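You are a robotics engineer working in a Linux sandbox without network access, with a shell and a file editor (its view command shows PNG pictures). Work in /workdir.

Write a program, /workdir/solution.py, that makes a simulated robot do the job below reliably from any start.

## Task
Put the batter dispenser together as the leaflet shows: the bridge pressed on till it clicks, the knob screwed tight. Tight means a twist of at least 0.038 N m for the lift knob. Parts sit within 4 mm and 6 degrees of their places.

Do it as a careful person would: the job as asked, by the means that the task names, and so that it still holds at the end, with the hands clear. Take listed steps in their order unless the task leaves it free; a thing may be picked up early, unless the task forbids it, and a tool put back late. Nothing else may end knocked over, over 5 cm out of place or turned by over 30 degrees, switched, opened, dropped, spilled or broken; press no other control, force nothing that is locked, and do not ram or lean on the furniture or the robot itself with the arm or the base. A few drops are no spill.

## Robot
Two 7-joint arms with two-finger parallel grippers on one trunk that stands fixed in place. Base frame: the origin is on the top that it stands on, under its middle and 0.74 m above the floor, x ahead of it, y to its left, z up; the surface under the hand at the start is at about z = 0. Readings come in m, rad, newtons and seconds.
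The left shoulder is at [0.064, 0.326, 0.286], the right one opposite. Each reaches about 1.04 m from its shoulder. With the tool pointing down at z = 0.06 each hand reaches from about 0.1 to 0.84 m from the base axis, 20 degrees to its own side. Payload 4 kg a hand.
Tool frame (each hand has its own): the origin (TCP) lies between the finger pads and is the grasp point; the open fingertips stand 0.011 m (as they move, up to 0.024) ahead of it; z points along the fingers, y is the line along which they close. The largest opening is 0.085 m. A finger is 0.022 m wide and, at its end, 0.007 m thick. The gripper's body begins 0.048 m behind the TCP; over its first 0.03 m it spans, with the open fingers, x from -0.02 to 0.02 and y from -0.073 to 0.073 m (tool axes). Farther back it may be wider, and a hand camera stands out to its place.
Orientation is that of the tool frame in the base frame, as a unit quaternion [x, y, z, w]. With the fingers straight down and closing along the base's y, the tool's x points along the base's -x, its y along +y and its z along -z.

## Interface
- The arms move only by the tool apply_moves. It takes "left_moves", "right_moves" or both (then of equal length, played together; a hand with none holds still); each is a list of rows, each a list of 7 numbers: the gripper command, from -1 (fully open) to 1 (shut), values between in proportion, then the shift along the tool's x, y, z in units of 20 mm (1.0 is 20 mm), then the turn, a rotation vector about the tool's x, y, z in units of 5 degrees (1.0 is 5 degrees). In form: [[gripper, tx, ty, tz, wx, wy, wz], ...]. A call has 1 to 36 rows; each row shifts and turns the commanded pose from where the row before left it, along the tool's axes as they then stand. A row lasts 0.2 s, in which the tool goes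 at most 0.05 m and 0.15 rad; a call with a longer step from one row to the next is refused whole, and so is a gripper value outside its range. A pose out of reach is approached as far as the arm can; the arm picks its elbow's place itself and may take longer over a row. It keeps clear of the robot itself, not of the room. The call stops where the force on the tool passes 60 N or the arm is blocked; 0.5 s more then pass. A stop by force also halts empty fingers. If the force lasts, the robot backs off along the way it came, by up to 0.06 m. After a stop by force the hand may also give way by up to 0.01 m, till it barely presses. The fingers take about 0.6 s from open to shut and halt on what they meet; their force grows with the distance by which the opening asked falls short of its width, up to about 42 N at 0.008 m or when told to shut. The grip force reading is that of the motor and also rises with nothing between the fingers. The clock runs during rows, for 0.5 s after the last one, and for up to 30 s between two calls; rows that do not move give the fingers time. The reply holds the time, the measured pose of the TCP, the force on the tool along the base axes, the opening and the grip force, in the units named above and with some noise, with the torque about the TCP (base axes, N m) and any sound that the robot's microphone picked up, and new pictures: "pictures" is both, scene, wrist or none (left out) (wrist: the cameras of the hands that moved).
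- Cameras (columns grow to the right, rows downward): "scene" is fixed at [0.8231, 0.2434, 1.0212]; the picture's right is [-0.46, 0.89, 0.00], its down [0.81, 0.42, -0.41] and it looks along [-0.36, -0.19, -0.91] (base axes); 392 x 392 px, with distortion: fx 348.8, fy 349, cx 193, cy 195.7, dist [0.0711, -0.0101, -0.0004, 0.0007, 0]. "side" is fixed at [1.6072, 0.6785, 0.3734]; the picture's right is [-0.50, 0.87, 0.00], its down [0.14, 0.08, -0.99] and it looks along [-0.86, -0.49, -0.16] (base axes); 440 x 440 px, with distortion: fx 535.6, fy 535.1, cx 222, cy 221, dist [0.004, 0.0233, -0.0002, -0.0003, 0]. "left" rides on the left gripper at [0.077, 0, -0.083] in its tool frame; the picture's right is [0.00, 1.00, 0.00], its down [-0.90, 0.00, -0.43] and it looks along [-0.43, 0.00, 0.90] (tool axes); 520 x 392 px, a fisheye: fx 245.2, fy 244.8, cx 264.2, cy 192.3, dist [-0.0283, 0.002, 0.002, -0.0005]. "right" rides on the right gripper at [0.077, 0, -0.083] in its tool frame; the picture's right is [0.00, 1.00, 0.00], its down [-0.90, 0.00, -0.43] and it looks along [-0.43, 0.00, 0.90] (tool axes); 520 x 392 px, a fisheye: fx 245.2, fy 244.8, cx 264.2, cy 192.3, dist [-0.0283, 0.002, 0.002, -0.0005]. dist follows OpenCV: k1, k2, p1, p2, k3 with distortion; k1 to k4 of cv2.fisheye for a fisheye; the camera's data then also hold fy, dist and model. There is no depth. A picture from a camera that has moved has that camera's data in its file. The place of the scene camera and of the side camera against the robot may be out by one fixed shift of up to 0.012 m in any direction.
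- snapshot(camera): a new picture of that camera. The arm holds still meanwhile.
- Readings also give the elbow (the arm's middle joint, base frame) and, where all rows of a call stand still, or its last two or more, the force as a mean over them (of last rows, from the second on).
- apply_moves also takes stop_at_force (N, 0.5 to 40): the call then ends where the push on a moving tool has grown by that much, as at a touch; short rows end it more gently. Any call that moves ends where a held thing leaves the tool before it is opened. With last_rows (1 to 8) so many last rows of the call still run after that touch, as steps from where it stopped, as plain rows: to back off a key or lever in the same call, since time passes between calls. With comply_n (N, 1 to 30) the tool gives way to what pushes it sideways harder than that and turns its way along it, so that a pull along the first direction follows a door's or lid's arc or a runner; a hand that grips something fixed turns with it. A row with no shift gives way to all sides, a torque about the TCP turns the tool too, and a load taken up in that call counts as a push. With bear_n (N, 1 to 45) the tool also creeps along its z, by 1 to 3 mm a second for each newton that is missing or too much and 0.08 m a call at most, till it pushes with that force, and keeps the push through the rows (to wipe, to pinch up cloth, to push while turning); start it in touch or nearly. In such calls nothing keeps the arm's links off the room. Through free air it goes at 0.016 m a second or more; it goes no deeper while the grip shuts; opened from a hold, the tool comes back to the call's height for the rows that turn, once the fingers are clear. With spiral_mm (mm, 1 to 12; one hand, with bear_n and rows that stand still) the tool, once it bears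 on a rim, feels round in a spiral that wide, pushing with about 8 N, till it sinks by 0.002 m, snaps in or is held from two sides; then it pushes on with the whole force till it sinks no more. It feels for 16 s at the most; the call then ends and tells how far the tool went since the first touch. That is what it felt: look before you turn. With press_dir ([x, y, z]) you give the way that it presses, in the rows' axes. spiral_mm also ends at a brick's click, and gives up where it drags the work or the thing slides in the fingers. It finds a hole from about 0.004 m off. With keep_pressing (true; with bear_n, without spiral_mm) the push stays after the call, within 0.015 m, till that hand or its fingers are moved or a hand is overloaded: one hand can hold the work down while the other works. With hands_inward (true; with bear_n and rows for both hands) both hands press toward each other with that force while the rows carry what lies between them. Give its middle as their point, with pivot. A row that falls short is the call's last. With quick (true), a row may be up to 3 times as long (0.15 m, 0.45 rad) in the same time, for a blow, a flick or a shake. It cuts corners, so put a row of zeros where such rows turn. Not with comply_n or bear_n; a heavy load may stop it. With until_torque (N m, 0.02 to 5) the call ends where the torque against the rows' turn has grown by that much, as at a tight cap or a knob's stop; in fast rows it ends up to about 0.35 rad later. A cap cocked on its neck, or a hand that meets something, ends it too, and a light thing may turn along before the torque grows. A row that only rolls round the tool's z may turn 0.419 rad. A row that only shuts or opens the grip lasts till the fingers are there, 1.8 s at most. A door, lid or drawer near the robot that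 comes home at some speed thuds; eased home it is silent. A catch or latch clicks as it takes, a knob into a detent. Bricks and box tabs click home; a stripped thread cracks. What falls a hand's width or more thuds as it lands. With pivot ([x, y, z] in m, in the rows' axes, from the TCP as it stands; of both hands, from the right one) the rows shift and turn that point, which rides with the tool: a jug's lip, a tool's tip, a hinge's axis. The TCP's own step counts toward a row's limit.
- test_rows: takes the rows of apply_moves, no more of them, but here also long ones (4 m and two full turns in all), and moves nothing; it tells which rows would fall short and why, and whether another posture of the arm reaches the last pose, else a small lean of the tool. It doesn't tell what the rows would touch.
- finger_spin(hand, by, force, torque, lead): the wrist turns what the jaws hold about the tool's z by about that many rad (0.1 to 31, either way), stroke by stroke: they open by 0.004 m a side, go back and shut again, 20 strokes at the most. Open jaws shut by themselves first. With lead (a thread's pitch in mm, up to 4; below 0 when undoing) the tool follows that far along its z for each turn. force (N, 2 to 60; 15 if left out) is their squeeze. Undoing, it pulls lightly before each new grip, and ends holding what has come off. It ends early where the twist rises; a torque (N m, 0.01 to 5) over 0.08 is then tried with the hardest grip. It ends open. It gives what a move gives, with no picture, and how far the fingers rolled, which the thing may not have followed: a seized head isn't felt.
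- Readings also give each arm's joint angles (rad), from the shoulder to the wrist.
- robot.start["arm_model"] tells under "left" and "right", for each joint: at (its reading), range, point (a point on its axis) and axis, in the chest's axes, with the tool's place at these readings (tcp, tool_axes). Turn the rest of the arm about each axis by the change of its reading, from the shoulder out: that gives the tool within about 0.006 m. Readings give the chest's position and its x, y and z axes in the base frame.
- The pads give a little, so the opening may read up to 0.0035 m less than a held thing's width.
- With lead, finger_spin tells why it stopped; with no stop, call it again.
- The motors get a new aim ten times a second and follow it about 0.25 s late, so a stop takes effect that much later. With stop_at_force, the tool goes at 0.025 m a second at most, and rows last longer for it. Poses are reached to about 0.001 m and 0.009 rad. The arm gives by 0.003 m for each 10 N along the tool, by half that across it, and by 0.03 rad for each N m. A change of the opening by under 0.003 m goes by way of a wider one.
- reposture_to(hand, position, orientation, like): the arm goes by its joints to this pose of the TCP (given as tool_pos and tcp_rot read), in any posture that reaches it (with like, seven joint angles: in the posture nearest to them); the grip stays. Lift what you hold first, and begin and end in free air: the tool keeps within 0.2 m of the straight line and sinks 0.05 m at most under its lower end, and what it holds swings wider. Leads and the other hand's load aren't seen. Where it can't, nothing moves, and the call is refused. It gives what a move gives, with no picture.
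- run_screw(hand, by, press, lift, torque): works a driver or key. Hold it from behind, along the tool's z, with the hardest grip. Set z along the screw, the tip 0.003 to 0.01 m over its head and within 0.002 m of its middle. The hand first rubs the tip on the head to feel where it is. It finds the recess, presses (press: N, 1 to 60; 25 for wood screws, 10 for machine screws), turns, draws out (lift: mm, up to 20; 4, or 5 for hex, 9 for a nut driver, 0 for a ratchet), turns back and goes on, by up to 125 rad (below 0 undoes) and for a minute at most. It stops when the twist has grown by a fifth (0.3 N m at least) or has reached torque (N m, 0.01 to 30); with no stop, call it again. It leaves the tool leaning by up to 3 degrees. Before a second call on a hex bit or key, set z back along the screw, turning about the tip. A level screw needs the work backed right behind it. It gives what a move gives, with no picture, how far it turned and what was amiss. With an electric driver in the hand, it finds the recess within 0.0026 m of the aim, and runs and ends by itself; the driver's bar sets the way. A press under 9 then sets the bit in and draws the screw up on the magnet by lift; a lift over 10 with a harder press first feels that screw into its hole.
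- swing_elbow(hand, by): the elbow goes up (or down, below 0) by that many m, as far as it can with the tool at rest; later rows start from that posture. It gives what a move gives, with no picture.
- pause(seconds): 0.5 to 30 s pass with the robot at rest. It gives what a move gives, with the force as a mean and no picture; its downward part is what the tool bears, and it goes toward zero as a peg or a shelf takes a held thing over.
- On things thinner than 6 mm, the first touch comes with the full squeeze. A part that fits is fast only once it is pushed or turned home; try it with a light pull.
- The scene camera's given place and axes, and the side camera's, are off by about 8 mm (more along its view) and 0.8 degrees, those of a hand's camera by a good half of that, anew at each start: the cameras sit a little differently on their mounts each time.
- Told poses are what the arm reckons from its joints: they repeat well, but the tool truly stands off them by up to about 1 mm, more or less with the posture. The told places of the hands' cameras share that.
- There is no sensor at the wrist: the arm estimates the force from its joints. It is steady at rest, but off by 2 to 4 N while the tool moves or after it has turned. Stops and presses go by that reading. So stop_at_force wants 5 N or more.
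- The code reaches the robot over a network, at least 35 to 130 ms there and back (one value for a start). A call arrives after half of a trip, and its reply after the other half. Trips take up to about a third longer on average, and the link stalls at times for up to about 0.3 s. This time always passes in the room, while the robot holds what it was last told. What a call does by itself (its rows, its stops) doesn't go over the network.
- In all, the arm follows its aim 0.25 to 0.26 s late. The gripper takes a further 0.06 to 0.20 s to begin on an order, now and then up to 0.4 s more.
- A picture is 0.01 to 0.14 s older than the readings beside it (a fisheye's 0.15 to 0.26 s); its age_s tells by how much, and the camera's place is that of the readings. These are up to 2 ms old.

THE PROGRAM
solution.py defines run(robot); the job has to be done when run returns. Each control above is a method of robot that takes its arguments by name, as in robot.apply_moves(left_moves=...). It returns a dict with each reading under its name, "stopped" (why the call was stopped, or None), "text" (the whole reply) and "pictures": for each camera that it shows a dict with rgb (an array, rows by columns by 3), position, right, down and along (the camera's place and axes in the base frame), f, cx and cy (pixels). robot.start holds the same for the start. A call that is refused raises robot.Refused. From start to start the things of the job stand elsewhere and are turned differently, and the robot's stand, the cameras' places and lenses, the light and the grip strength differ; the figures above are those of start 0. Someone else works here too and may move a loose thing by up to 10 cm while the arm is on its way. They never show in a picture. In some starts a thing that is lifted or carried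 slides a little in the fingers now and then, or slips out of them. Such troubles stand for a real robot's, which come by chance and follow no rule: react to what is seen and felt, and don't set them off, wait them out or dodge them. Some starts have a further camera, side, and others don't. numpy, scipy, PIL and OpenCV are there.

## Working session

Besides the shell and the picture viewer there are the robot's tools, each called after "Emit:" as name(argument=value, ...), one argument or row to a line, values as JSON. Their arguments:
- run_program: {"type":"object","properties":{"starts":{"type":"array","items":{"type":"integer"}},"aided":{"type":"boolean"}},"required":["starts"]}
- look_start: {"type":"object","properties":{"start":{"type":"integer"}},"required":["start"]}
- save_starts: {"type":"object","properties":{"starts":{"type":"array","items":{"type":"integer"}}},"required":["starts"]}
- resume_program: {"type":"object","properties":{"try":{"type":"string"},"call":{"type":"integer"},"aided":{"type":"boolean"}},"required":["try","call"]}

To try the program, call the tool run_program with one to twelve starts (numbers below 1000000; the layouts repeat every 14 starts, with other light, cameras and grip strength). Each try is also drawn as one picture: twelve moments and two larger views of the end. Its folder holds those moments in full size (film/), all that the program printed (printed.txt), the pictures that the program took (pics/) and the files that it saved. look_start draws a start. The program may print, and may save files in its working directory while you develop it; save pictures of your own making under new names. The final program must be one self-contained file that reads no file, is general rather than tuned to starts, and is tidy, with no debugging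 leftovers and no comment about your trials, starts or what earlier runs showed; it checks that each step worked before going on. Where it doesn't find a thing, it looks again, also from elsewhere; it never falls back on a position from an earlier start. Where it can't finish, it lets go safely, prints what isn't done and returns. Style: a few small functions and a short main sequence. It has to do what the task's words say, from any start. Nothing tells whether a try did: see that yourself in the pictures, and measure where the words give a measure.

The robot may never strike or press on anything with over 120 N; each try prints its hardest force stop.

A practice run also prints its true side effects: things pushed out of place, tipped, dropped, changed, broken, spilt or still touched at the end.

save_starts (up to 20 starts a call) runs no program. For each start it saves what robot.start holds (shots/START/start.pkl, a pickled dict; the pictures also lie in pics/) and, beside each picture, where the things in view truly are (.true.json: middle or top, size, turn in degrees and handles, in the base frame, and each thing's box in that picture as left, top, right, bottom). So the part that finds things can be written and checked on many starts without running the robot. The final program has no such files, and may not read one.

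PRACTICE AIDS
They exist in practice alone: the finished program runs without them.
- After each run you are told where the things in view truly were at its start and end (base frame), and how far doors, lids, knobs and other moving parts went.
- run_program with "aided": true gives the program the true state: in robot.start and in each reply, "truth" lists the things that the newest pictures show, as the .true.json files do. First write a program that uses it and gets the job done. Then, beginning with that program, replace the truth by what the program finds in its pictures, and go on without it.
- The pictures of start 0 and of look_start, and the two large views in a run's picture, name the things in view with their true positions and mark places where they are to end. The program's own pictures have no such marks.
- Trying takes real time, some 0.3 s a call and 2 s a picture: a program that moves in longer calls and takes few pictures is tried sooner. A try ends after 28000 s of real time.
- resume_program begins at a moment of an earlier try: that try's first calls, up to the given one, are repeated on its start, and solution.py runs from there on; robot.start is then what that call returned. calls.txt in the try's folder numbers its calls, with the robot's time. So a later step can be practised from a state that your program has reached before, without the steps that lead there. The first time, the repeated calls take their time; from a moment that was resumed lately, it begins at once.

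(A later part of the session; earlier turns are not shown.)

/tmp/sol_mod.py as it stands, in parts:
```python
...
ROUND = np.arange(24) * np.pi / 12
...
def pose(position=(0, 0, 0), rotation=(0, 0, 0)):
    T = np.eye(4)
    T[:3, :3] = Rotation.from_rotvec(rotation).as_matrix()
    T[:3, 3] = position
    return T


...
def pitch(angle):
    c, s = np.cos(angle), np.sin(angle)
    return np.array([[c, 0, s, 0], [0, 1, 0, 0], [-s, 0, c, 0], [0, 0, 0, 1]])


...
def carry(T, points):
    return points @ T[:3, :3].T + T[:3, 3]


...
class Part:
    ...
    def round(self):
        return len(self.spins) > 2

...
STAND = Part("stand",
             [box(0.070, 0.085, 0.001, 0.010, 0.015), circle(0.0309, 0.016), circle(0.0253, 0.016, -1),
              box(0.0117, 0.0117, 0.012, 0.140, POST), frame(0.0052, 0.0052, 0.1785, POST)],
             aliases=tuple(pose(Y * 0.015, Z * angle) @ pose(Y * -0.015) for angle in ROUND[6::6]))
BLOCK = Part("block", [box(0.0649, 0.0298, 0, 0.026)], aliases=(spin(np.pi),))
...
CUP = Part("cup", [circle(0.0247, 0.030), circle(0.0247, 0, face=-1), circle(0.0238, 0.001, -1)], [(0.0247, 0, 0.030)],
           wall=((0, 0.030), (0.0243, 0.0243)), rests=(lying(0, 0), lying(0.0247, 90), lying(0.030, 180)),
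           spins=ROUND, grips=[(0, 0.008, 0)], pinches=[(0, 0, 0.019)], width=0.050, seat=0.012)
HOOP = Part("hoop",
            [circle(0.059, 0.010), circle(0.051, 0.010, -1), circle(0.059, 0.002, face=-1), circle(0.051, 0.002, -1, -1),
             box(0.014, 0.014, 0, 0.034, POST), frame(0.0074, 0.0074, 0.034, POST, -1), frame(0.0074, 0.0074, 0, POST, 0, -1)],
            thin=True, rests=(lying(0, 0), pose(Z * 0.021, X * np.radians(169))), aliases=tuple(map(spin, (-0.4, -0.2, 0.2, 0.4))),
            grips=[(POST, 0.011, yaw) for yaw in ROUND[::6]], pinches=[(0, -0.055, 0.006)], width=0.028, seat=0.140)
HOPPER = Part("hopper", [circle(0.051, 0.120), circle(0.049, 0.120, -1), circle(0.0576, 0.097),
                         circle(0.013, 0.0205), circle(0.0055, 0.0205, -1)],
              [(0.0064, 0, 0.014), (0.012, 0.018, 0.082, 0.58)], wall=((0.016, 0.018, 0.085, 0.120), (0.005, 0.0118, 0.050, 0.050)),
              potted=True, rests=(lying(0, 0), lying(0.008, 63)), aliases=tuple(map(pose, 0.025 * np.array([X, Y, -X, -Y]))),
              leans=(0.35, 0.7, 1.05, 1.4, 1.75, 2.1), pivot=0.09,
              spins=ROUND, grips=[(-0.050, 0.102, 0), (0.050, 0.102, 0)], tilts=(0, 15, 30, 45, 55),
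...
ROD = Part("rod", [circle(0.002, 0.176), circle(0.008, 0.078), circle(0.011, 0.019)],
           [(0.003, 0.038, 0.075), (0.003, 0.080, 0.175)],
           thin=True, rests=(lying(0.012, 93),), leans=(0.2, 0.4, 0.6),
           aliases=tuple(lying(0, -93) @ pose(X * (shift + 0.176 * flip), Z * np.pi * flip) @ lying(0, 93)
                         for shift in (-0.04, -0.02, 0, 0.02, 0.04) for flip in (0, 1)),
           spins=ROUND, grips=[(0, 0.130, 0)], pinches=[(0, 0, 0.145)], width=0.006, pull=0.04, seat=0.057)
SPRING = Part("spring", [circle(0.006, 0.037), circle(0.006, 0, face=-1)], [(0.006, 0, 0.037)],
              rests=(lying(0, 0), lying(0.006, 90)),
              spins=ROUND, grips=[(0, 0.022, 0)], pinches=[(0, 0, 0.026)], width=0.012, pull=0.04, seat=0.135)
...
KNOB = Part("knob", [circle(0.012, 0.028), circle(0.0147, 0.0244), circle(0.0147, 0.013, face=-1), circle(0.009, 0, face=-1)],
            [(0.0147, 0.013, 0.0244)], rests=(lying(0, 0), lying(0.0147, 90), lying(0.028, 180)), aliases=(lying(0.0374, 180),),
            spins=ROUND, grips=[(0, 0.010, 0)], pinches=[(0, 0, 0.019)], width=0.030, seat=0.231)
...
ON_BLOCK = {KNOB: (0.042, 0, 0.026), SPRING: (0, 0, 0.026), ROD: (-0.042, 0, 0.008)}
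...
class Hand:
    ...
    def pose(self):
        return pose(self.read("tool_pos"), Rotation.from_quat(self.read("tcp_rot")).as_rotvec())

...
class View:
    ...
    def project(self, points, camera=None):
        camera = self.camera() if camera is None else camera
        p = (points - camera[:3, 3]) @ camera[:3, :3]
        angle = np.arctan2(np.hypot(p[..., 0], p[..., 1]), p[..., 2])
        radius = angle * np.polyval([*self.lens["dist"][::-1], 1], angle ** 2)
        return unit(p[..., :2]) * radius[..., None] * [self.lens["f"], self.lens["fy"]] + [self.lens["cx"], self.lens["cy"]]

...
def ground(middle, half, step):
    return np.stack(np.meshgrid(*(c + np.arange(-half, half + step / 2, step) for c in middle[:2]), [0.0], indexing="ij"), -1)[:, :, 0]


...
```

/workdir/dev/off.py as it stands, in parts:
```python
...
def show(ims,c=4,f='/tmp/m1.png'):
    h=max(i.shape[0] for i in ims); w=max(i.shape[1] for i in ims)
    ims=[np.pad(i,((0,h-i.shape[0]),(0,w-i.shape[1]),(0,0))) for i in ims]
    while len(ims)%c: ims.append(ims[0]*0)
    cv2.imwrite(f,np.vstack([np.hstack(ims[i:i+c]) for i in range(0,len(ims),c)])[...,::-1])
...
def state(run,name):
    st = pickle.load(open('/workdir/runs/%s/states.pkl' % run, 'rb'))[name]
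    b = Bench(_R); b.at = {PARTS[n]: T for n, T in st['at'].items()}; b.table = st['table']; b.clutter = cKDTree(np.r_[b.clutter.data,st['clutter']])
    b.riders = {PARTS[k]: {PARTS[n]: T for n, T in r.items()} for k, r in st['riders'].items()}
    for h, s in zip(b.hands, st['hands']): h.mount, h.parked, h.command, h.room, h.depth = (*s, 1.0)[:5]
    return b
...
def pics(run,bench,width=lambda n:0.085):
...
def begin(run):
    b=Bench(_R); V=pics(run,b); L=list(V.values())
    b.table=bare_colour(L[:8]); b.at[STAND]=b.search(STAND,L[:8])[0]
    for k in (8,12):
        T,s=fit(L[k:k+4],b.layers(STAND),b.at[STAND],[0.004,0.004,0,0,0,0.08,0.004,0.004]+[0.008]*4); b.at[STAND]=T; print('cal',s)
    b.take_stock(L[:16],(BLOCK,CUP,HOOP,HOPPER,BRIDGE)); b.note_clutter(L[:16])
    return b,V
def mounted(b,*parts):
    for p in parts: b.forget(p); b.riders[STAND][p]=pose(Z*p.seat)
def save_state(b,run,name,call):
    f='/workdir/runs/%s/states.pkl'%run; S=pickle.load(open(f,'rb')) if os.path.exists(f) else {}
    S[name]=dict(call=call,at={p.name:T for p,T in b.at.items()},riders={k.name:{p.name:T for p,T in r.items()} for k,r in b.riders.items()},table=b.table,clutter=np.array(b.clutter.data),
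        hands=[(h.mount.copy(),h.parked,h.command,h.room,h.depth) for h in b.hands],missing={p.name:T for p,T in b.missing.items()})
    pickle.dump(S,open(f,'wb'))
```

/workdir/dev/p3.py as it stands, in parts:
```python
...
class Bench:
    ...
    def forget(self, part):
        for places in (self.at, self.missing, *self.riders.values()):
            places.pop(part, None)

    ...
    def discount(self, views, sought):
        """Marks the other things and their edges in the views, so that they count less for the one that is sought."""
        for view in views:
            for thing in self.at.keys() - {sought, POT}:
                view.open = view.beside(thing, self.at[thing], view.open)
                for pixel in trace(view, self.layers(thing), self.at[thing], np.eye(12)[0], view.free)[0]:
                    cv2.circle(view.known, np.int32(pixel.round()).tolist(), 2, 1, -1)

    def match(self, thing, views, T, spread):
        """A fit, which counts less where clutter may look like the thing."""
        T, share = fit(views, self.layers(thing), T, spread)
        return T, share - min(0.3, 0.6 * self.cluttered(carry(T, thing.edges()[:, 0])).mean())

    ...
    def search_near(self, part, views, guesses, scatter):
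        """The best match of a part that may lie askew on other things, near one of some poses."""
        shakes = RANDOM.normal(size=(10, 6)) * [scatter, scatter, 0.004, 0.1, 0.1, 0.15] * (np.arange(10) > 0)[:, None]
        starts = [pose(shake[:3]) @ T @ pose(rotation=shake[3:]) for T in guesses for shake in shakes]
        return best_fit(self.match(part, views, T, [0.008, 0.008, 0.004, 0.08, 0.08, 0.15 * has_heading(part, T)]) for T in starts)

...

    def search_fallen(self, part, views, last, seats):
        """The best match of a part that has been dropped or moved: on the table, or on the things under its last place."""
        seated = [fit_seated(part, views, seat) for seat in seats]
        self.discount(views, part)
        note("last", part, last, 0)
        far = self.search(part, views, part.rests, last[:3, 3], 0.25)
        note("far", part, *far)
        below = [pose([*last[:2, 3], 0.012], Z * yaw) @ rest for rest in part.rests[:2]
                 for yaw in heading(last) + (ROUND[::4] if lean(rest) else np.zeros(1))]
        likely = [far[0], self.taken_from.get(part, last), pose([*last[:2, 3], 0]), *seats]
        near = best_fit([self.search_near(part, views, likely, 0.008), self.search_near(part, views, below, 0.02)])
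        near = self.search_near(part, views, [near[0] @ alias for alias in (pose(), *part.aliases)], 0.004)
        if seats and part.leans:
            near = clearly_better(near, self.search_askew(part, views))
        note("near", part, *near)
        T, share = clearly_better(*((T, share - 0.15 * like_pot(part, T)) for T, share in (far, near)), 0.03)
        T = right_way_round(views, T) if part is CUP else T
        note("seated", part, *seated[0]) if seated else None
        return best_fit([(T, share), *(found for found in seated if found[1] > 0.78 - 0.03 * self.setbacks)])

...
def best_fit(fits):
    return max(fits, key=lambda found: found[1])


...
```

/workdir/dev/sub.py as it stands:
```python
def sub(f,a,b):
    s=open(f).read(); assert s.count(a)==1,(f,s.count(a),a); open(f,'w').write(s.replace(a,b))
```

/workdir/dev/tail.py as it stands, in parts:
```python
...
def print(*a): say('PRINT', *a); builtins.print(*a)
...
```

Emit:
run_program(
  starts=[162,163,164,165,166,167,168,169,170,171,172,173],
)

```text
start 162: the program ran to its end; ended at 1076 s after 446 calls; force stops 0; side effects: none; picture: runs/056_start162/film.png
truly, at the start (base frame, m): dispenser stand middle [0.246, 0.008, 0.089], turned -55.0 degrees; drip cup middle [0.438, -0.302, 0.015], turned 43.0 degrees; hoop bracket middle [0.356, 0.288, 0.017], turned 66.0 degrees; batter hopper middle [0.424, 0.46, 0.069], turned -92.0 degrees; valve rod middle [0.289, -0.18, 0.096], turned -61.0 degrees; valve spring middle [0.31, -0.217, 0.045], turned -61.0 degrees; guide bridge middle [0.423, 0.116, 0.014], turned 89.0 degrees; lift knob middle [0.33, -0.253, 0.04], turned -61.0 degrees; leaflet middle [0.584, -0.017, 0.133], turned -93.0 degrees; parts block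 middle [0.31, -0.217, 0.023], turned -61.0 degrees; draining pot middle [0.424, 0.46, 0.052], turned -92.0 degrees
truly, at the end (base frame, m): dispenser stand middle [0.246, 0.008, 0.089], turned -55.0 degrees; drip cup middle [0.234, 0.0, 0.027], turned -143.0 degrees; hoop bracket middle [0.248, 0.01, 0.156], turned -55.0 degrees; batter hopper middle [0.235, -0.001, 0.113], turned -177.0 degrees; valve rod middle [0.234, -0.001, 0.145], turned -46.0 degrees; valve spring middle [0.234, -0.002, 0.153], turned -45.0 degrees; guide bridge middle [0.234, -0.001, 0.177], turned 126.0 degrees; lift knob middle [0.233, -0.002, 0.239], turned -44.0 degrees

start 163: the program ran to its end; ended at 1768 s after 868 calls; force stops 0; side effects: none; picture: runs/056_start163/film.png
truly, at the start (base frame, m): dispenser stand middle [0.172, -0.012, 0.089], turned -94.0 degrees; drip cup middle [0.126, -0.142, 0.015], turned -26.0 degrees; hoop bracket middle [0.024, 0.195, 0.017], turned -91.0 degrees; batter hopper middle [0.299, 0.218, 0.06], turned -15.0 degrees; valve rod middle [0.167, -0.337, 0.096], turned -71.0 degrees; valve spring middle [0.181, -0.377, 0.045], turned -71.0 degrees; guide bridge middle [0.294, -0.172, 0.014], turned 101.0 degrees; lift knob middle [0.195, -0.417, 0.04], turned -71.0 degrees; leaflet middle [0.482, -0.084, 0.133], turned -95.0 degrees; parts block middle [0.181, -0.377, 0.023], turned -71.0 degrees
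truly, at the end (base frame, m): dispenser stand middle [0.172, -0.012, 0.089], turned -94.0 degrees; drip cup middle [0.157, -0.01, 0.027], turned -117.0 degrees; hoop bracket middle [0.175, -0.012, 0.156], turned -94.0 degrees; batter hopper middle [0.159, -0.01, 0.113], turned -32.0 degrees; valve rod middle [0.158, -0.01, 0.145], turned -63.0 degrees; valve spring middle [0.241, -0.071, 0.018], turned -87.0 degrees; guide bridge middle [0.294, -0.172, 0.014], turned 101.0 degrees; lift knob middle [0.177, -0.431, 0.04], turned -71.0 degrees
Trying again: the cup slipped out.
Trying again: the cup slipped out.
Trying again: the hopper slipped out.
Trying again: the spring slipped out.
Trying again: the spring is not where it was.
Trying again: the spring is not where it was.
Trying again: the spring is not where it was.
Trying again: the hand did not get to the spring.
Trying again: the hand did not get to the spring.
Trying again: the spring is not where it was.
Trying again: the spring is not where it was.
Trying again: the spring is not where it was.
Trying again: the hand did not get to the spring.
Not done: too many tries failed. Not mounted: spring, bridge, knob.

start 164: the program ran to its end; ended at 1209 s after 522 calls; force stops 0; side effects: none; picture: runs/056_start164/film.png
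truly, at the start (base frame, m): dispenser stand middle [0.441, -0.079, 0.089], turned 118.0 degrees; drip cup middle [0.147, 0.038, 0.015], turned 144.0 degrees; hoop bracket middle [0.63, 0.17, 0.017], turned -131.0 degrees; batter hopper middle [0.915, 0.005, 0.069], turned -174.0 degrees; valve rod middle [0.203, -0.141, 0.096], turned -170.0 degrees; valve spring middle [0.161, -0.149, 0.045], turned -170.0 degrees; guide bridge middle [0.36, 0.175, 0.014], turned 15.0 degrees; lift knob middle [0.12, -0.156, 0.04], turned -170.0 degrees; leaflet middle [0.486, -0.318, 0.133], turned 180.0 degrees; parts block middle [0.161, -0.149, 0.023], turned -170.0 degrees
truly, at the end (base frame, m): dispenser stand middle [0.441, -0.079, 0.089], turned 118.0 degrees; drip cup middle [0.455, -0.073, 0.027], turned 152.0 degrees; hoop bracket middle [0.439, -0.081, 0.156], turned 118.0 degrees; batter hopper middle [0.454, -0.073, 0.113], turned 121.0 degrees; valve rod middle [0.455, -0.073, 0.145], turned -145.0 degrees; valve spring middle [0.455, -0.073, 0.153], turned -122.0 degrees; guide bridge middle [0.455, -0.072, 0.177], turned -63.0 degrees; lift knob middle [0.456, -0.072, 0.239], turned -140.0 degrees
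Trying again: the cup slipped out.
Trying again: the hoop does not go in.

start 165: the program ran to its end; ended at 1080 s after 428 calls; force stops 0; side effects: none; picture: runs/056_start165/film.png
truly, at the start (base frame, m): dispenser stand middle [0.504, 0.098, 0.089], turned -3.0 degrees; drip cup middle [0.372, 0.182, 0.015], turned -67.0 degrees; hoop bracket middle [0.728, 0.054, 0.017], turned 90.0 degrees; batter hopper middle [0.906, -0.095, 0.069], turned -153.0 degrees; valve rod middle [0.298, -0.146, 0.096], turned 172.0 degrees; valve spring middle [0.256, -0.14, 0.045], turned 172.0 degrees; guide bridge middle [0.33, -0.018, 0.014], turned 56.0 degrees; lift knob middle [0.215, -0.135, 0.04], turned 172.0 degrees; leaflet middle [0.442, -0.315, 0.133], turned -176.0 degrees; parts block middle [0.257, -0.14, 0.023], turned 172.0 degrees
truly, at the end (base frame, m): dispenser stand middle [0.504, 0.098, 0.089], turned -3.0 degrees; drip cup middle [0.504, 0.083, 0.027], turned -160.0 degrees; hoop bracket middle [0.504, 0.101, 0.156], turned -3.0 degrees; batter hopper middle [0.504, 0.083, 0.113], turned -98.0 degrees; valve rod middle [0.504, 0.082, 0.145], turned -164.0 degrees; valve spring middle [0.504, 0.082, 0.153], turned -165.0 degrees; guide bridge middle [0.504, 0.082, 0.177], turned -3.0 degrees; lift knob middle [0.504, 0.08, 0.239], turned -143.0 degrees

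start 166: the program ran to its end; ended at 1019 s after 416 calls; force stops 0; side effects: none; picture: runs/056_start166/film.png
truly, at the start (base frame, m): dispenser stand middle [0.22, 0.225, 0.089], turned -93.0 degrees; drip cup middle [0.495, -0.122, 0.015], turned -38.0 degrees; hoop bracket middle [0.69, 0.136, 0.017], turned -147.0 degrees; batter hopper middle [0.733, -0.126, 0.06], turned 7.0 degrees; valve rod middle [0.314, -0.055, 0.096], turned 152.0 degrees; valve spring middle [0.277, -0.035, 0.045], turned 152.0 degrees; guide bridge middle [0.445, 0.051, 0.014], turned -155.0 degrees; lift knob middle [0.24, -0.016, 0.04], turned 152.0 degrees; leaflet middle [0.51, -0.305, 0.133], turned -179.0 degrees; parts block middle [0.277, -0.035, 0.023], turned 152.0 degrees
truly, at the end (base frame, m): dispenser stand middle [0.22, 0.226, 0.089], turned -93.0 degrees; drip cup middle [0.205, 0.227, 0.027], turned 170.0 degrees; hoop bracket middle [0.222, 0.226, 0.156], turned -93.0 degrees; batter hopper middle [0.204, 0.227, 0.113], turned 66.0 degrees; valve rod middle [0.203, 0.227, 0.145], turned 167.0 degrees; valve spring middle [0.203, 0.228, 0.153], turned 172.0 degrees; guide bridge middle [0.203, 0.227, 0.177], turned -94.0 degrees; lift knob middle [0.202, 0.227, 0.239], turned 156.0 degrees

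start 167: the program ran to its end; ended at 999 s after 437 calls; force stops 0; side effects: none; picture: runs/056_start167/film.png
truly, at the start (base frame, m): dispenser stand middle [0.474, 0.011, 0.089], turned 136.0 degrees; drip cup middle [0.297, 0.132, 0.015], turned -70.0 degrees; hoop bracket middle [0.693, 0.056, 0.017], turned 100.0 degrees; batter hopper middle [0.74, -0.109, 0.06], turned -27.0 degrees; valve rod middle [0.308, -0.03, 0.096], turned -173.0 degrees; valve spring middle [0.266, -0.035, 0.045], turned -173.0 degrees; guide bridge middle [0.552, -0.142, 0.014], turned -5.0 degrees; lift knob middle [0.225, -0.04, 0.04], turned -173.0 degrees; leaflet middle [0.514, -0.319, 0.133], turned 177.0 degrees; parts block middle [0.266, -0.035, 0.023], turned -173.0 degrees
truly, at the end (base frame, m): dispenser stand middle [0.474, 0.011, 0.089], turned 136.0 degrees; drip cup middle [0.484, 0.022, 0.027], turned -127.0 degrees; hoop bracket middle [0.472, 0.009, 0.156], turned 136.0 degrees; batter hopper middle [0.485, 0.021, 0.113], turned 5.0 degrees; valve rod middle [0.485, 0.022, 0.145], turned -176.0 degrees; valve spring middle [0.486, 0.022, 0.153], turned 175.0 degrees; guide bridge middle [0.486, 0.022, 0.177], turned -45.0 degrees; lift knob middle [0.487, 0.023, 0.239], turned 173.0 degrees

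start 168: the program ran to its end; ended at 1122 s after 483 calls; force stops 0; side effects: none; picture: runs/056_start168/film.png
truly, at the start (base frame, m): dispenser stand middle [0.475, 0.078, 0.089], turned -98.0 degrees; drip cup middle [0.422, -0.071, 0.015], turned -139.0 degrees; hoop bracket middle [0.682, 0.134, 0.017], turned -9.0 degrees; batter hopper middle [0.869, -0.015, 0.069], turned -171.0 degrees; valve rod middle [0.223, -0.084, 0.096], turned -175.0 degrees; valve spring middle [0.181, -0.088, 0.045], turned -175.0 degrees; guide bridge middle [0.292, 0.152, 0.014], turned -169.0 degrees; lift knob middle [0.139, -0.091, 0.04], turned -175.0 degrees; parts block middle [0.181, -0.088, 0.023], turned -175.0 degrees; leaflet middle [0.609, -0.313, 0.133], turned -179.0 degrees
truly, at the end (base frame, m): dispenser stand middle [0.475, 0.078, 0.089], turned -98.0 degrees; drip cup middle [0.461, 0.08, 0.027], turned -163.0 degrees; hoop bracket middle [0.478, 0.077, 0.156], turned -98.0 degrees; batter hopper middle [0.461, 0.079, 0.113], turned -134.0 degrees; valve rod middle [0.461, 0.079, 0.145], turned -138.0 degrees; valve spring middle [0.46, 0.078, 0.153], turned -143.0 degrees; guide bridge middle [0.46, 0.079, 0.177], turned 81.0 degrees; lift knob middle [0.459, 0.079, 0.239], turned -119.0 degrees
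Trying again: the cup slipped out.

start 169: the program ran to its end; ended at 1110 s after 439 calls; force stops 0; side effects: none; picture: runs/056_start169/film.png
truly, at the start (base frame, m): dispenser stand middle [0.263, 0.077, 0.089], turned -84.0 degrees; drip cup middle [0.401, 0.022, 0.015], turned 10.0 degrees; hoop bracket middle [0.222, 0.264, 0.017], turned -72.0 degrees; batter hopper middle [0.255, 0.456, 0.069], turned -105.0 degrees; valve rod middle [0.268, -0.212, 0.096], turned -114.0 degrees; valve spring middle [0.251, -0.25, 0.045], turned -114.0 degrees; guide bridge middle [0.117, 0.02, 0.014], turned -61.0 degrees; lift knob middle [0.234, -0.289, 0.04], turned -114.0 degrees; leaflet middle [0.587, 0.073, 0.133], turned -88.0 degrees; draining pot middle [0.255, 0.456, 0.052], turned -105.0 degrees; parts block middle [0.251, -0.25, 0.023], turned -114.0 degrees
truly, at the end (base frame, m): dispenser stand middle [0.263, 0.077, 0.089], turned -84.0 degrees; drip cup middle [0.249, 0.076, 0.027], turned 46.0 degrees; hoop bracket middle [0.265, 0.077, 0.156], turned -84.0 degrees; batter hopper middle [0.249, 0.075, 0.113], turned 172.0 degrees; valve rod middle [0.249, 0.075, 0.145], turned -100.0 degrees; valve spring middle [0.247, 0.075, 0.153], turned -90.0 degrees; guide bridge middle [0.248, 0.075, 0.177], turned -84.0 degrees; lift knob middle [0.247, 0.075, 0.239], turned -97.0 degrees

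start 170: the program ran to its end; ended at 1059 s after 432 calls; force stops 0; side effects: none; picture: runs/056_start170/film.png
truly, at the start (base frame, m): dispenser stand middle [0.213, 0.133, 0.089], turned -159.0 degrees; drip cup middle [0.396, 0.11, 0.015], turned -114.0 degrees; hoop bracket middle [0.44, -0.066, 0.017], turned -65.0 degrees; batter hopper middle [0.829, -0.074, 0.069], turned -153.0 degrees; valve rod middle [0.174, -0.097, 0.096], turned -170.0 degrees; valve spring middle [0.133, -0.105, 0.045], turned -170.0 degrees; guide bridge middle [0.551, 0.132, 0.014], turned 51.0 degrees; lift knob middle [0.091, -0.112, 0.04], turned -170.0 degrees; leaflet middle [0.597, -0.281, 0.133], turned -177.0 degrees; parts block middle [0.133, -0.105, 0.023], turned -170.0 degrees
truly, at the end (base frame, m): dispenser stand middle [0.213, 0.133, 0.089], turned -159.0 degrees; drip cup middle [0.208, 0.147, 0.027], turned -92.0 degrees; hoop bracket middle [0.214, 0.13, 0.156], turned -159.0 degrees; batter hopper middle [0.208, 0.145, 0.113], turned -69.0 degrees; valve rod middle [0.208, 0.146, 0.145], turned -164.0 degrees; guide bridge middle [0.208, 0.146, 0.177], turned 21.0 degrees; lift knob middle [0.207, 0.148, 0.239], turned -163.0 degrees

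start 171: the program ran to its end; ended at 1082 s after 439 calls; force stops 0; side effects: none; picture: runs/056_start171/film.png
truly, at the start (base frame, m): dispenser stand middle [0.548, -0.087, 0.089], turned -80.0 degrees; drip cup middle [0.1, 0.101, 0.015], turned -130.0 degrees; hoop bracket middle [0.498, 0.203, 0.017], turned -161.0 degrees; batter hopper middle [0.836, 0.065, 0.069], turned -163.0 degrees; valve rod middle [0.324, -0.094, 0.096], turned -166.0 degrees; valve spring middle [0.283, -0.105, 0.045], turned -166.0 degrees; guide bridge middle [0.375, 0.014, 0.014], turned -114.0 degrees; lift knob middle [0.242, -0.115, 0.04], turned -166.0 degrees; leaflet middle [0.433, -0.321, 0.133], turned 179.0 degrees; parts block middle [0.283, -0.105, 0.023], turned -166.0 degrees
truly, at the end (base frame, m): dispenser stand middle [0.548, -0.087, 0.089], turned -80.0 degrees; drip cup middle [0.534, -0.09, 0.027], turned 105.0 degrees; hoop bracket middle [0.55, -0.086, 0.156], turned -80.0 degrees; batter hopper middle [0.533, -0.089, 0.113], turned 178.0 degrees; valve rod middle [0.532, -0.09, 0.145], turned 167.0 degrees; valve spring middle [0.533, -0.09, 0.153], turned 173.0 degrees; guide bridge middle [0.532, -0.09, 0.177], turned -81.0 degrees; lift knob middle [0.531, -0.09, 0.239], turned 172.0 degrees

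start 172: the program ran to its end; ended at 1032 s after 426 calls; force stops 0; side effects: none; picture: runs/056_start172/film.png
truly, at the start (base frame, m): dispenser stand middle [0.289, 0.02, 0.089], turned -66.0 degrees; drip cup middle [0.141, -0.178, 0.015], turned -8.0 degrees; hoop bracket middle [0.343, 0.283, 0.017], turned 95.0 degrees; batter hopper middle [0.317, 0.512, 0.069], turned -68.0 degrees; valve rod middle [0.356, -0.239, 0.096], turned -60.0 degrees; valve spring middle [0.377, -0.275, 0.045], turned -60.0 degrees; guide bridge middle [0.431, -0.08, 0.014], turned -94.0 degrees; lift knob middle [0.399, -0.312, 0.04], turned -60.0 degrees; leaflet middle [0.61, 0.188, 0.133], turned -94.0 degrees; parts block middle [0.377, -0.276, 0.023], turned -60.0 degrees
truly, at the end (base frame, m): dispenser stand middle [0.289, 0.02, 0.089], turned -66.0 degrees; drip cup middle [0.276, 0.013, 0.027], turned -43.0 degrees; hoop bracket middle [0.291, 0.022, 0.156], turned -66.0 degrees; batter hopper middle [0.276, 0.015, 0.113], turned -162.0 degrees; valve rod middle [0.275, 0.015, 0.145], turned -47.0 degrees; valve spring middle [0.275, 0.014, 0.153], turned -38.0 degrees; guide bridge middle [0.275, 0.015, 0.177], turned -66.0 degrees; lift knob middle [0.274, 0.014, 0.239], turned 1.0 degrees

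start 173: the program ran to its end; ended at 1104 s after 460 calls; force stops 0; side effects: none; picture: runs/056_start173/film.png
truly, at the start (base frame, m): dispenser stand middle [0.225, 0.053, 0.089], turned -124.0 degrees; drip cup middle [0.172, -0.103, 0.015], turned 148.0 degrees; hoop bracket middle [0.271, 0.292, 0.017], turned -75.0 degrees; batter hopper middle [0.379, 0.492, 0.069], turned -63.0 degrees; valve rod middle [0.338, -0.162, 0.096], turned -90.0 degrees; valve spring middle [0.338, -0.204, 0.045], turned -90.0 degrees; guide bridge middle [0.476, -0.263, 0.014], turned -8.0 degrees; lift knob middle [0.337, -0.246, 0.04], turned -90.0 degrees; leaflet middle [0.521, 0.053, 0.133], turned -90.0 degrees; parts block middle [0.338, -0.204, 0.023], turned -90.0 degrees; draining pot middle [0.379, 0.492, 0.052], turned -63.0 degrees
truly, at the end (base frame, m): dispenser stand middle [0.225, 0.053, 0.089], turned -124.0 degrees; drip cup middle [0.213, 0.06, 0.027], turned -51.0 degrees; hoop bracket middle [0.228, 0.051, 0.156], turned -123.0 degrees; batter hopper middle [0.213, 0.06, 0.113], turned -153.0 degrees; valve rod middle [0.212, 0.06, 0.145], turned -80.0 degrees; valve spring middle [0.212, 0.06, 0.153], turned -94.0 degrees; guide bridge middle [0.212, 0.06, 0.177], turned 58.0 degrees; lift knob middle [0.211, 0.061, 0.239], turned -86.0 degrees
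```

```bash
cd /workdir/runs; python - <<'E'
import cv2,numpy as np,glob,os
fs=sorted(glob.glob('056_start163/pics/*.png'))
print(' '.join(os.path.basename(f)[:-4].replace('_left','l').replace('_right','r') for f in fs))
fs=[f for f in fs if int(os.path.basename(f)[:3])>400][:36]
ims=[]
for f in fs:
    i=cv2.imread(f); i=(255*(i/255)**.75).astype(np.uint8); i=cv2.resize(i,None,fx=.6,fy=.6,interpolation=cv2.INTER_AREA)
    cv2.putText(i,os.path.basename(f)[:5],(3,16),0,.55,(0,255,255),2); ims.append(i)
cv2.imwrite('/tmp/m1.png',np.vstack([np.hstack(ims[i:i+6]) for i in range(0,36,6)]))
E
```

```text
000l 000r 000_scene 000_side 004l 008l 012l 016l 023r 027r 031r 035r 043l 047l 051l 055l 064r 068r 072r 075r 089l 092l 110l 113l 116l 120l 127l 131l 150l 153l 156l 159l 166l 170l 192l 195l 206l 209l 219r 223r 237r 240r 252r 255r 261r 264r 279r 282r 285r 288r 295r 298r 312r 315r 327r 330r 339l 342l 356l 360l 381l 384l 390l 393l 411l 414l 417l 420l 425l 429l 432l 435l 438l 441l 444l 447l 452r 455r 458r 461r 468l 472l 475l 478l 483l 486l 489l 492l 498l 507l 515l 518l 521l 524l 529l 532l 535l 538l 546l 549l 558l 561l 564l 567l 574l 583l 591l 594l 597l 600l 606l 609l 612l 615l 621l 624l 635l 638l 648l 651l 665r 668r 683l 686l 697l 700l 710l 713l 727r 730r 742r 753l 756l 759l 762l 769l 772l 782l 785l 795l 798l 809l 817l 820l 823l 826l 832l 835l 846l 857r 868l 871l 874l 877l 882l 886l 889l 892l 901r 912l 924r
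```

View /tmp/m1.png

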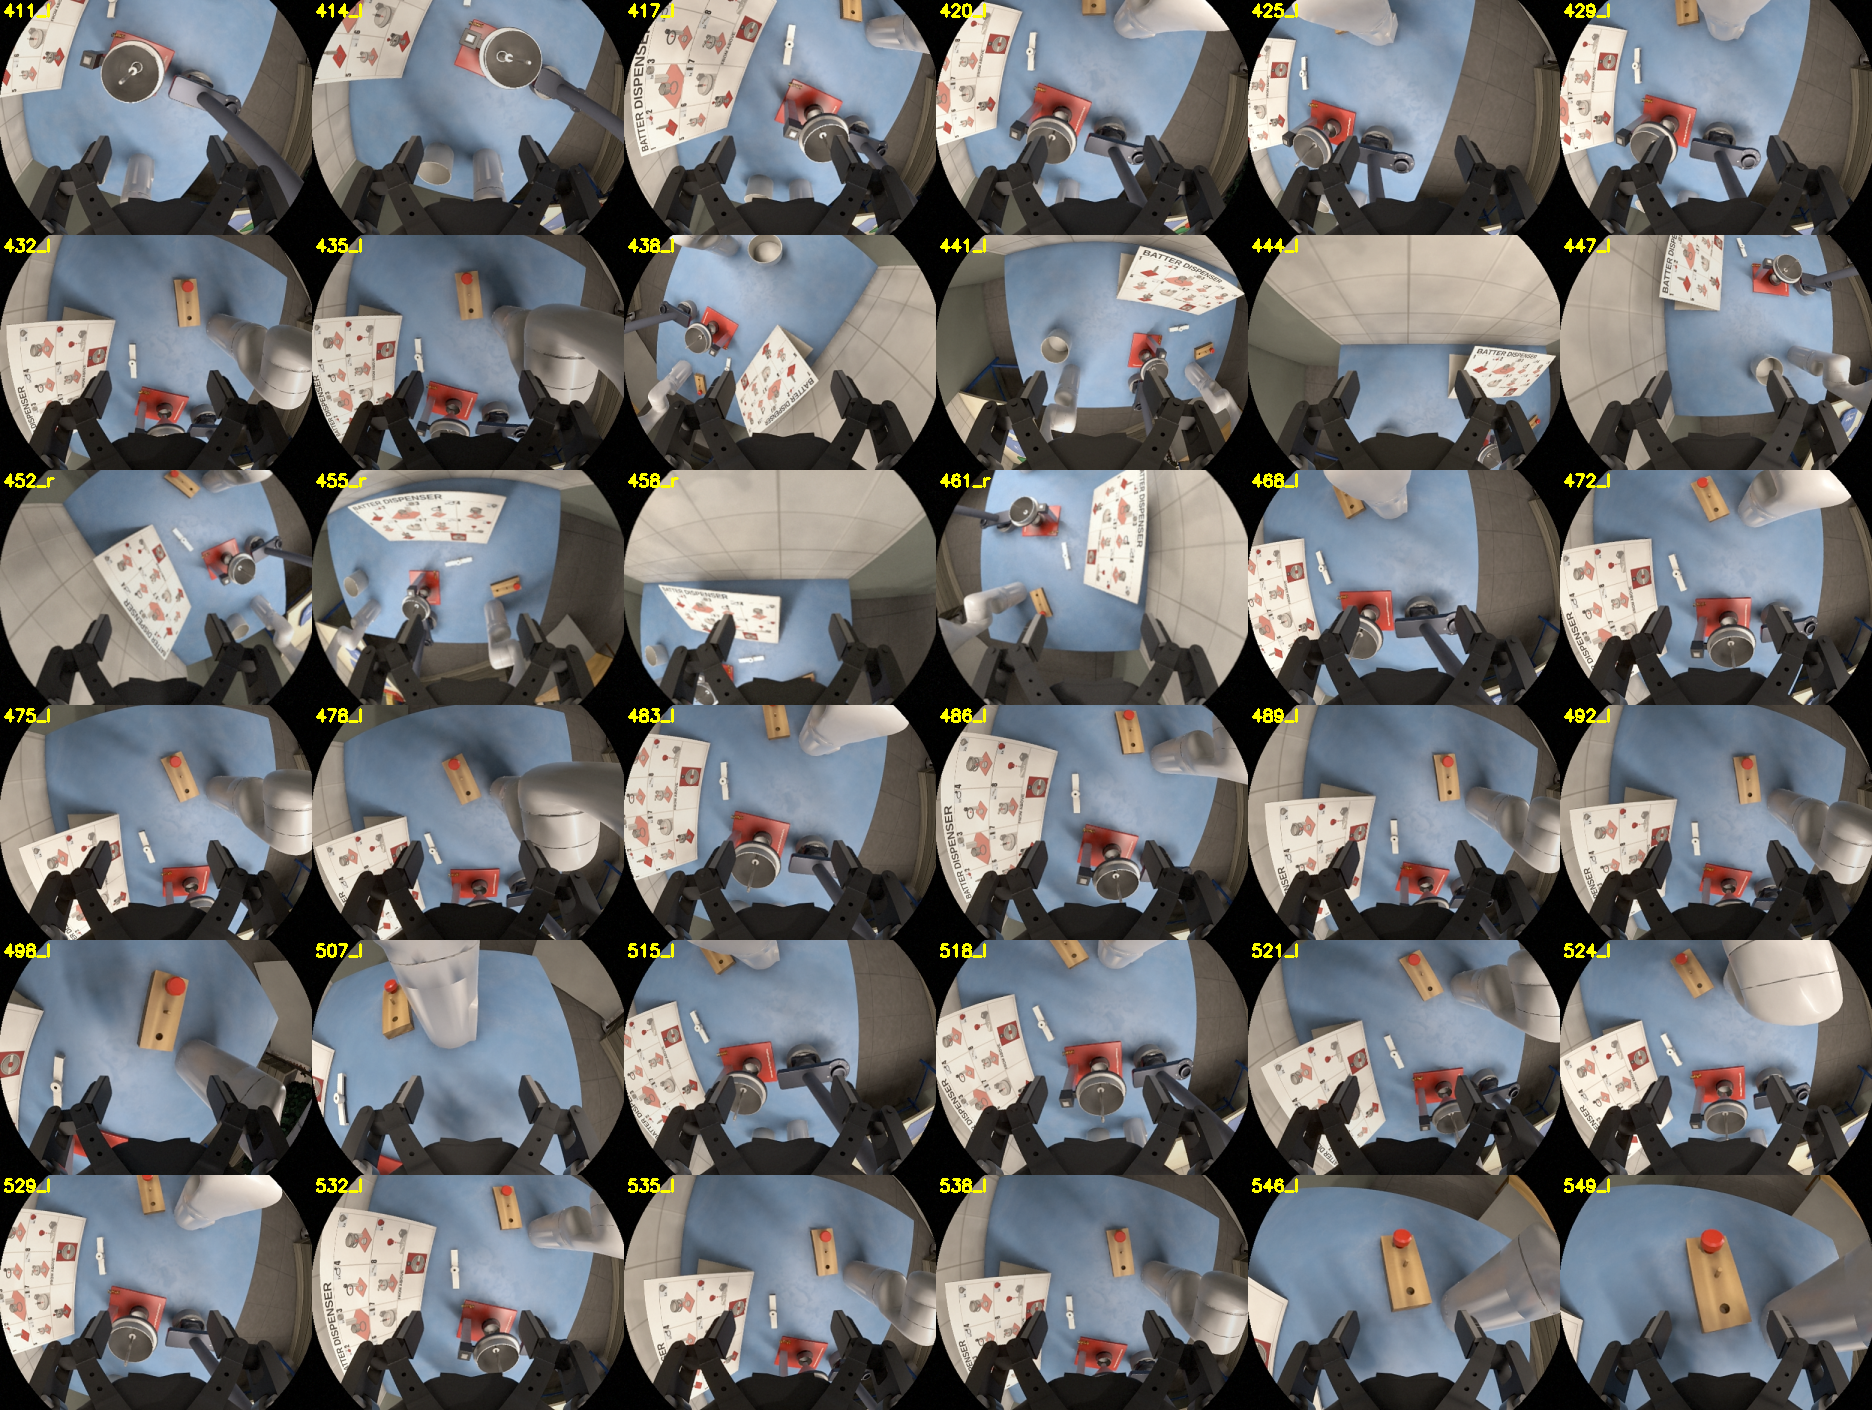

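```bash
cd /workdir/dev; cat > t81.py <<'E'
from off import *
from off import _R
run='056_start163'
b,V=begin(run)
mounted(b,CUP,HOOP,HOPPER,ROD); b.forget(SPRING)
pickle.dump(dict(at={p.name:T for p,T in b.at.items()}),open('/tmp/x.pkl','wb'))
save_state(b,run,'spring',0)
print({p.name:T[:3,3] for p,T in b.at.items()})
c=np.array([0.241,-0.071,0.018]); ims=[]
for ns in ((411,414,417,420),(425,429,432,435),(515,518,521,524),(529,532,535,538)):
    vs=[V[n] for n in ns]
    for v in vs:
        u=v.project(c[None]); r=30; s=220/(2*r)
        M=np.array([[s,0,(r-u[0,0])*s],[0,s,(r-u[0,1])*s]]); ims.append(cv2.warpAffine((255*(v.lens['rgb']/255)**.8).astype(np.uint8),M,(220,220),flags=cv2.INTER_CUBIC))
    t=time.time()
    r=[b.match(SPRING,vs,pose(c,Z*a)@pitch(np.pi/2)@pose(-Z*.0185),[.004,.004,.002,0.02,0.02,.15]) for a in ROUND[:12]]
    print(time.time()-t,[round(s,2) for _,s in r], best_fit(r)[0][:3,2:].T)
    print('peg',b.match(SPRING,vs,b.at[BLOCK]@pose(ON_BLOCK[SPRING]),[.008,.008,.004,.08,.08,0])[1])
show(ims,8)
E
python t81.py
```

```text
cal 0.924219910846954
cal 0.9138187221396731
{'stand': array([ 0.1561, -0.0117,  0.    ]), 'block': array([ 0.1823, -0.3786,  0.    ]), 'bridge': array([ 0.2941, -0.1719,  0.    ])}
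0.45505595207214355 [np.float64(0.93), np.float64(0.81), np.float64(0.74), np.float64(0.67), np.float64(0.64), np.float64(0.67), np.float64(0.64), np.float64(0.69), np.float64(0.56), np.float64(0.57), np.float64(0.74), np.float64(0.78)] [[ 0.9982  0.0605 -0.0013]
 [ 0.2223 -0.0715  0.0169]]
peg 0.0
0.4690682888031006 [np.float64(0.88), np.float64(0.71), np.float64(0.72), np.float64(0.73), np.float64(0.66), np.float64(0.64), np.float64(0.59), np.float64(0.53), np.float64(0.6), np.float64(0.72), np.float64(0.66), np.float64(0.65)] [[ 0.9994  0.035   0.0017]
 [ 0.2205 -0.0708  0.018 ]]
peg 0.3235294117647059
0.46329164505004883 [np.float64(0.9), np.float64(0.8), np.float64(0.79), np.float64(0.75), np.float64(0.63), np.float64(0.59), np.float64(0.64), np.float64(0.58), np.float64(0.56), np.float64(0.53), np.float64(0.6), np.float64(0.59)] [[ 0.999   0.0449  0.0049]
 [ 0.2217 -0.0709  0.0175]]
peg 0.5771428571428572
0.44638895988464355 [np.float64(0.73), np.float64(0.71), np.float64(0.67), np.float64(0.65), np.float64(0.64), np.float64(0.6), np.float64(0.69), np.float64(0.67), np.float64(0.65), np.float64(0.62), np.float64(0.74), np.float64(0.74)] [[-0.9991  0.0418  0.0021]
 [ 0.2518 -0.0841  0.0187]]
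peg 0.4858490566037736
```

View /tmp/m1.png

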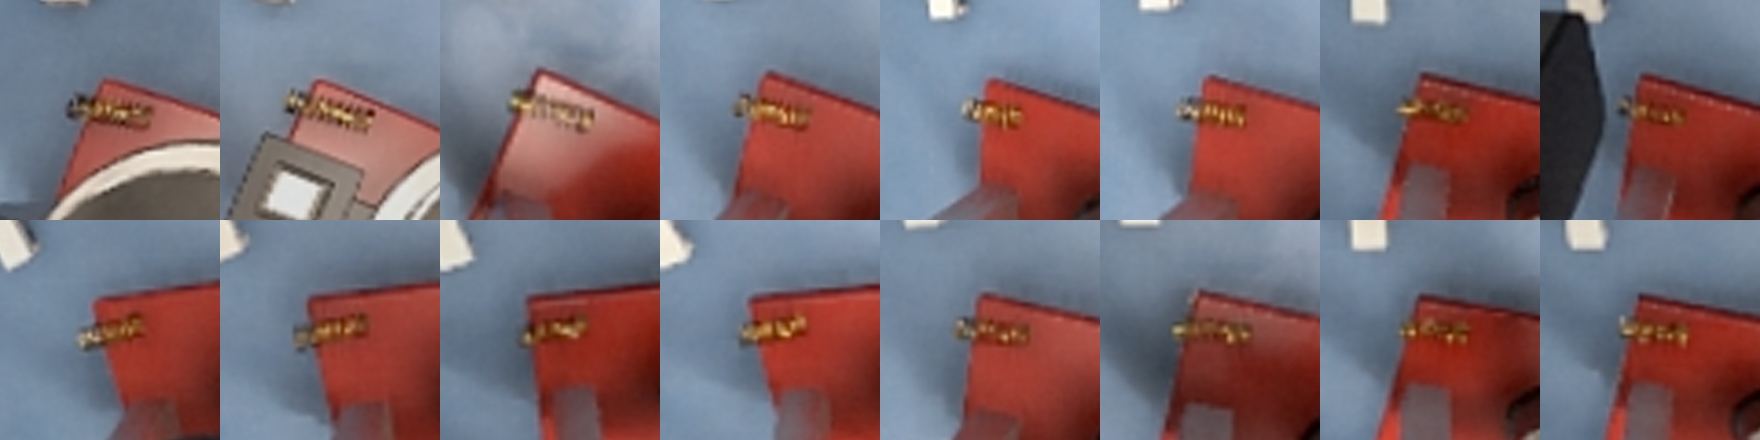

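```bash
cd /workdir/dev; cp p3.py p3.bak9; python - <<'E'
from sub import sub
sub('p3.py','''    def search_fallen(self, part, views, last, seats):
''','''    def search_plate(self, part, views):
        """The best match of a small part that lies on the stand's plate."""
        rest = pose(-0.018 * X) @ part.rests[1]
        starts = [self.at[STAND] @ pose(spot + 0.012 * Z, Z * yaw) @ rest
                  for spot in ground([0, 0.015], 0.077, 0.022).reshape(-1, 3) if norm(spot) > 0.035 for yaw in ROUND[:12:2]]
        fits = sorted((self.match(part, views, T, [0.008, 0.008, 0, 0, 0, 0.2]) for T in starts), key=lambda found: -found[1])
        return self.search_near(part, views, [T @ alias for T, _ in fits[:4] for alias in (pose(), *part.aliases)], 0.004)

    def search_fallen(self, part, views, last, seats):
''')
E
cat > t82.py <<'E'
from off import *
from off import _R
import sys
run='056_start163'
b=state(run,'spring'); V=pics(run,b)
for ns in ((411,414,417,420),(425,429,432,435),(515,518,521,524),(529,532,535,538),(468,472,475,478),(483,486,489,492))[int(sys.argv[1])::3]:
    for part in (SPRING,KNOB):
        V=pics(run,b) if part is KNOB else V
        vs=[V[n] for n in ns]; b.discount(vs,part); t=time.time()
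        T,s=b.search_plate(part,vs); print(ns,part.name,'%.0fs'%(time.time()-t),round(s,2),carry(T,Z*.0185),T[:3,2],flush=True)
E
nproc; for i in 0 1 2; do (sleep $i; OMP_NUM_THREADS=1 python t82.py $i) & done; wait
```

```text
2
(425, 429, 432, 435) spring 15s 0.79 [ 0.2389 -0.0704  0.0189] [ 0.9786  0.1218 -0.1656]
(515, 518, 521, 524) spring 17s 0.86 [ 0.2403 -0.0698  0.0172] [0.9977 0.0132 0.0667]
(411, 414, 417, 420) spring 21s 0.88 [ 0.2407 -0.0704  0.0164] [0.9968 0.0589 0.0543]
(425, 429, 432, 435) knob 23s 0.57 [ 0.0907 -0.0248  0.0133] [ 0.9979 -0.0082 -0.0645]
(515, 518, 521, 524) knob 23s 0.57 [ 0.0977 -0.0271  0.0426] [ 0.9906 -0.1014  0.0914]
(411, 414, 417, 420) knob 28s 0.69 [ 0.2392 -0.0688  0.0306] [ 0.1015 -0.9877  0.1191]
(483, 486, 489, 492) spring 14s 0.79 [ 0.0825 -0.0508  0.0186] [ 0.9824 -0.184   0.0317]
(468, 472, 475, 478) spring 17s 0.86 [ 0.2399 -0.0703  0.0181] [ 0.9922  0.0926 -0.0837]
(529, 532, 535, 538) spring 14s 0.7 [ 0.0836 -0.0534  0.0214] [ 0.9977 -0.0652  0.0179]
(483, 486, 489, 492) knob 19s 0.62 [ 0.095  -0.007   0.0281] [ 0.9987 -0.0295 -0.0411]
(468, 472, 475, 478) knob 19s 0.57 [ 0.0927 -0.0259  0.0151] [ 0.9876 -0.1145 -0.1076]
(529, 532, 535, 538) knob 16s 0.72 [ 0.0926 -0.0411  0.022 ] [ 0.9931 -0.0859 -0.0793]
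```

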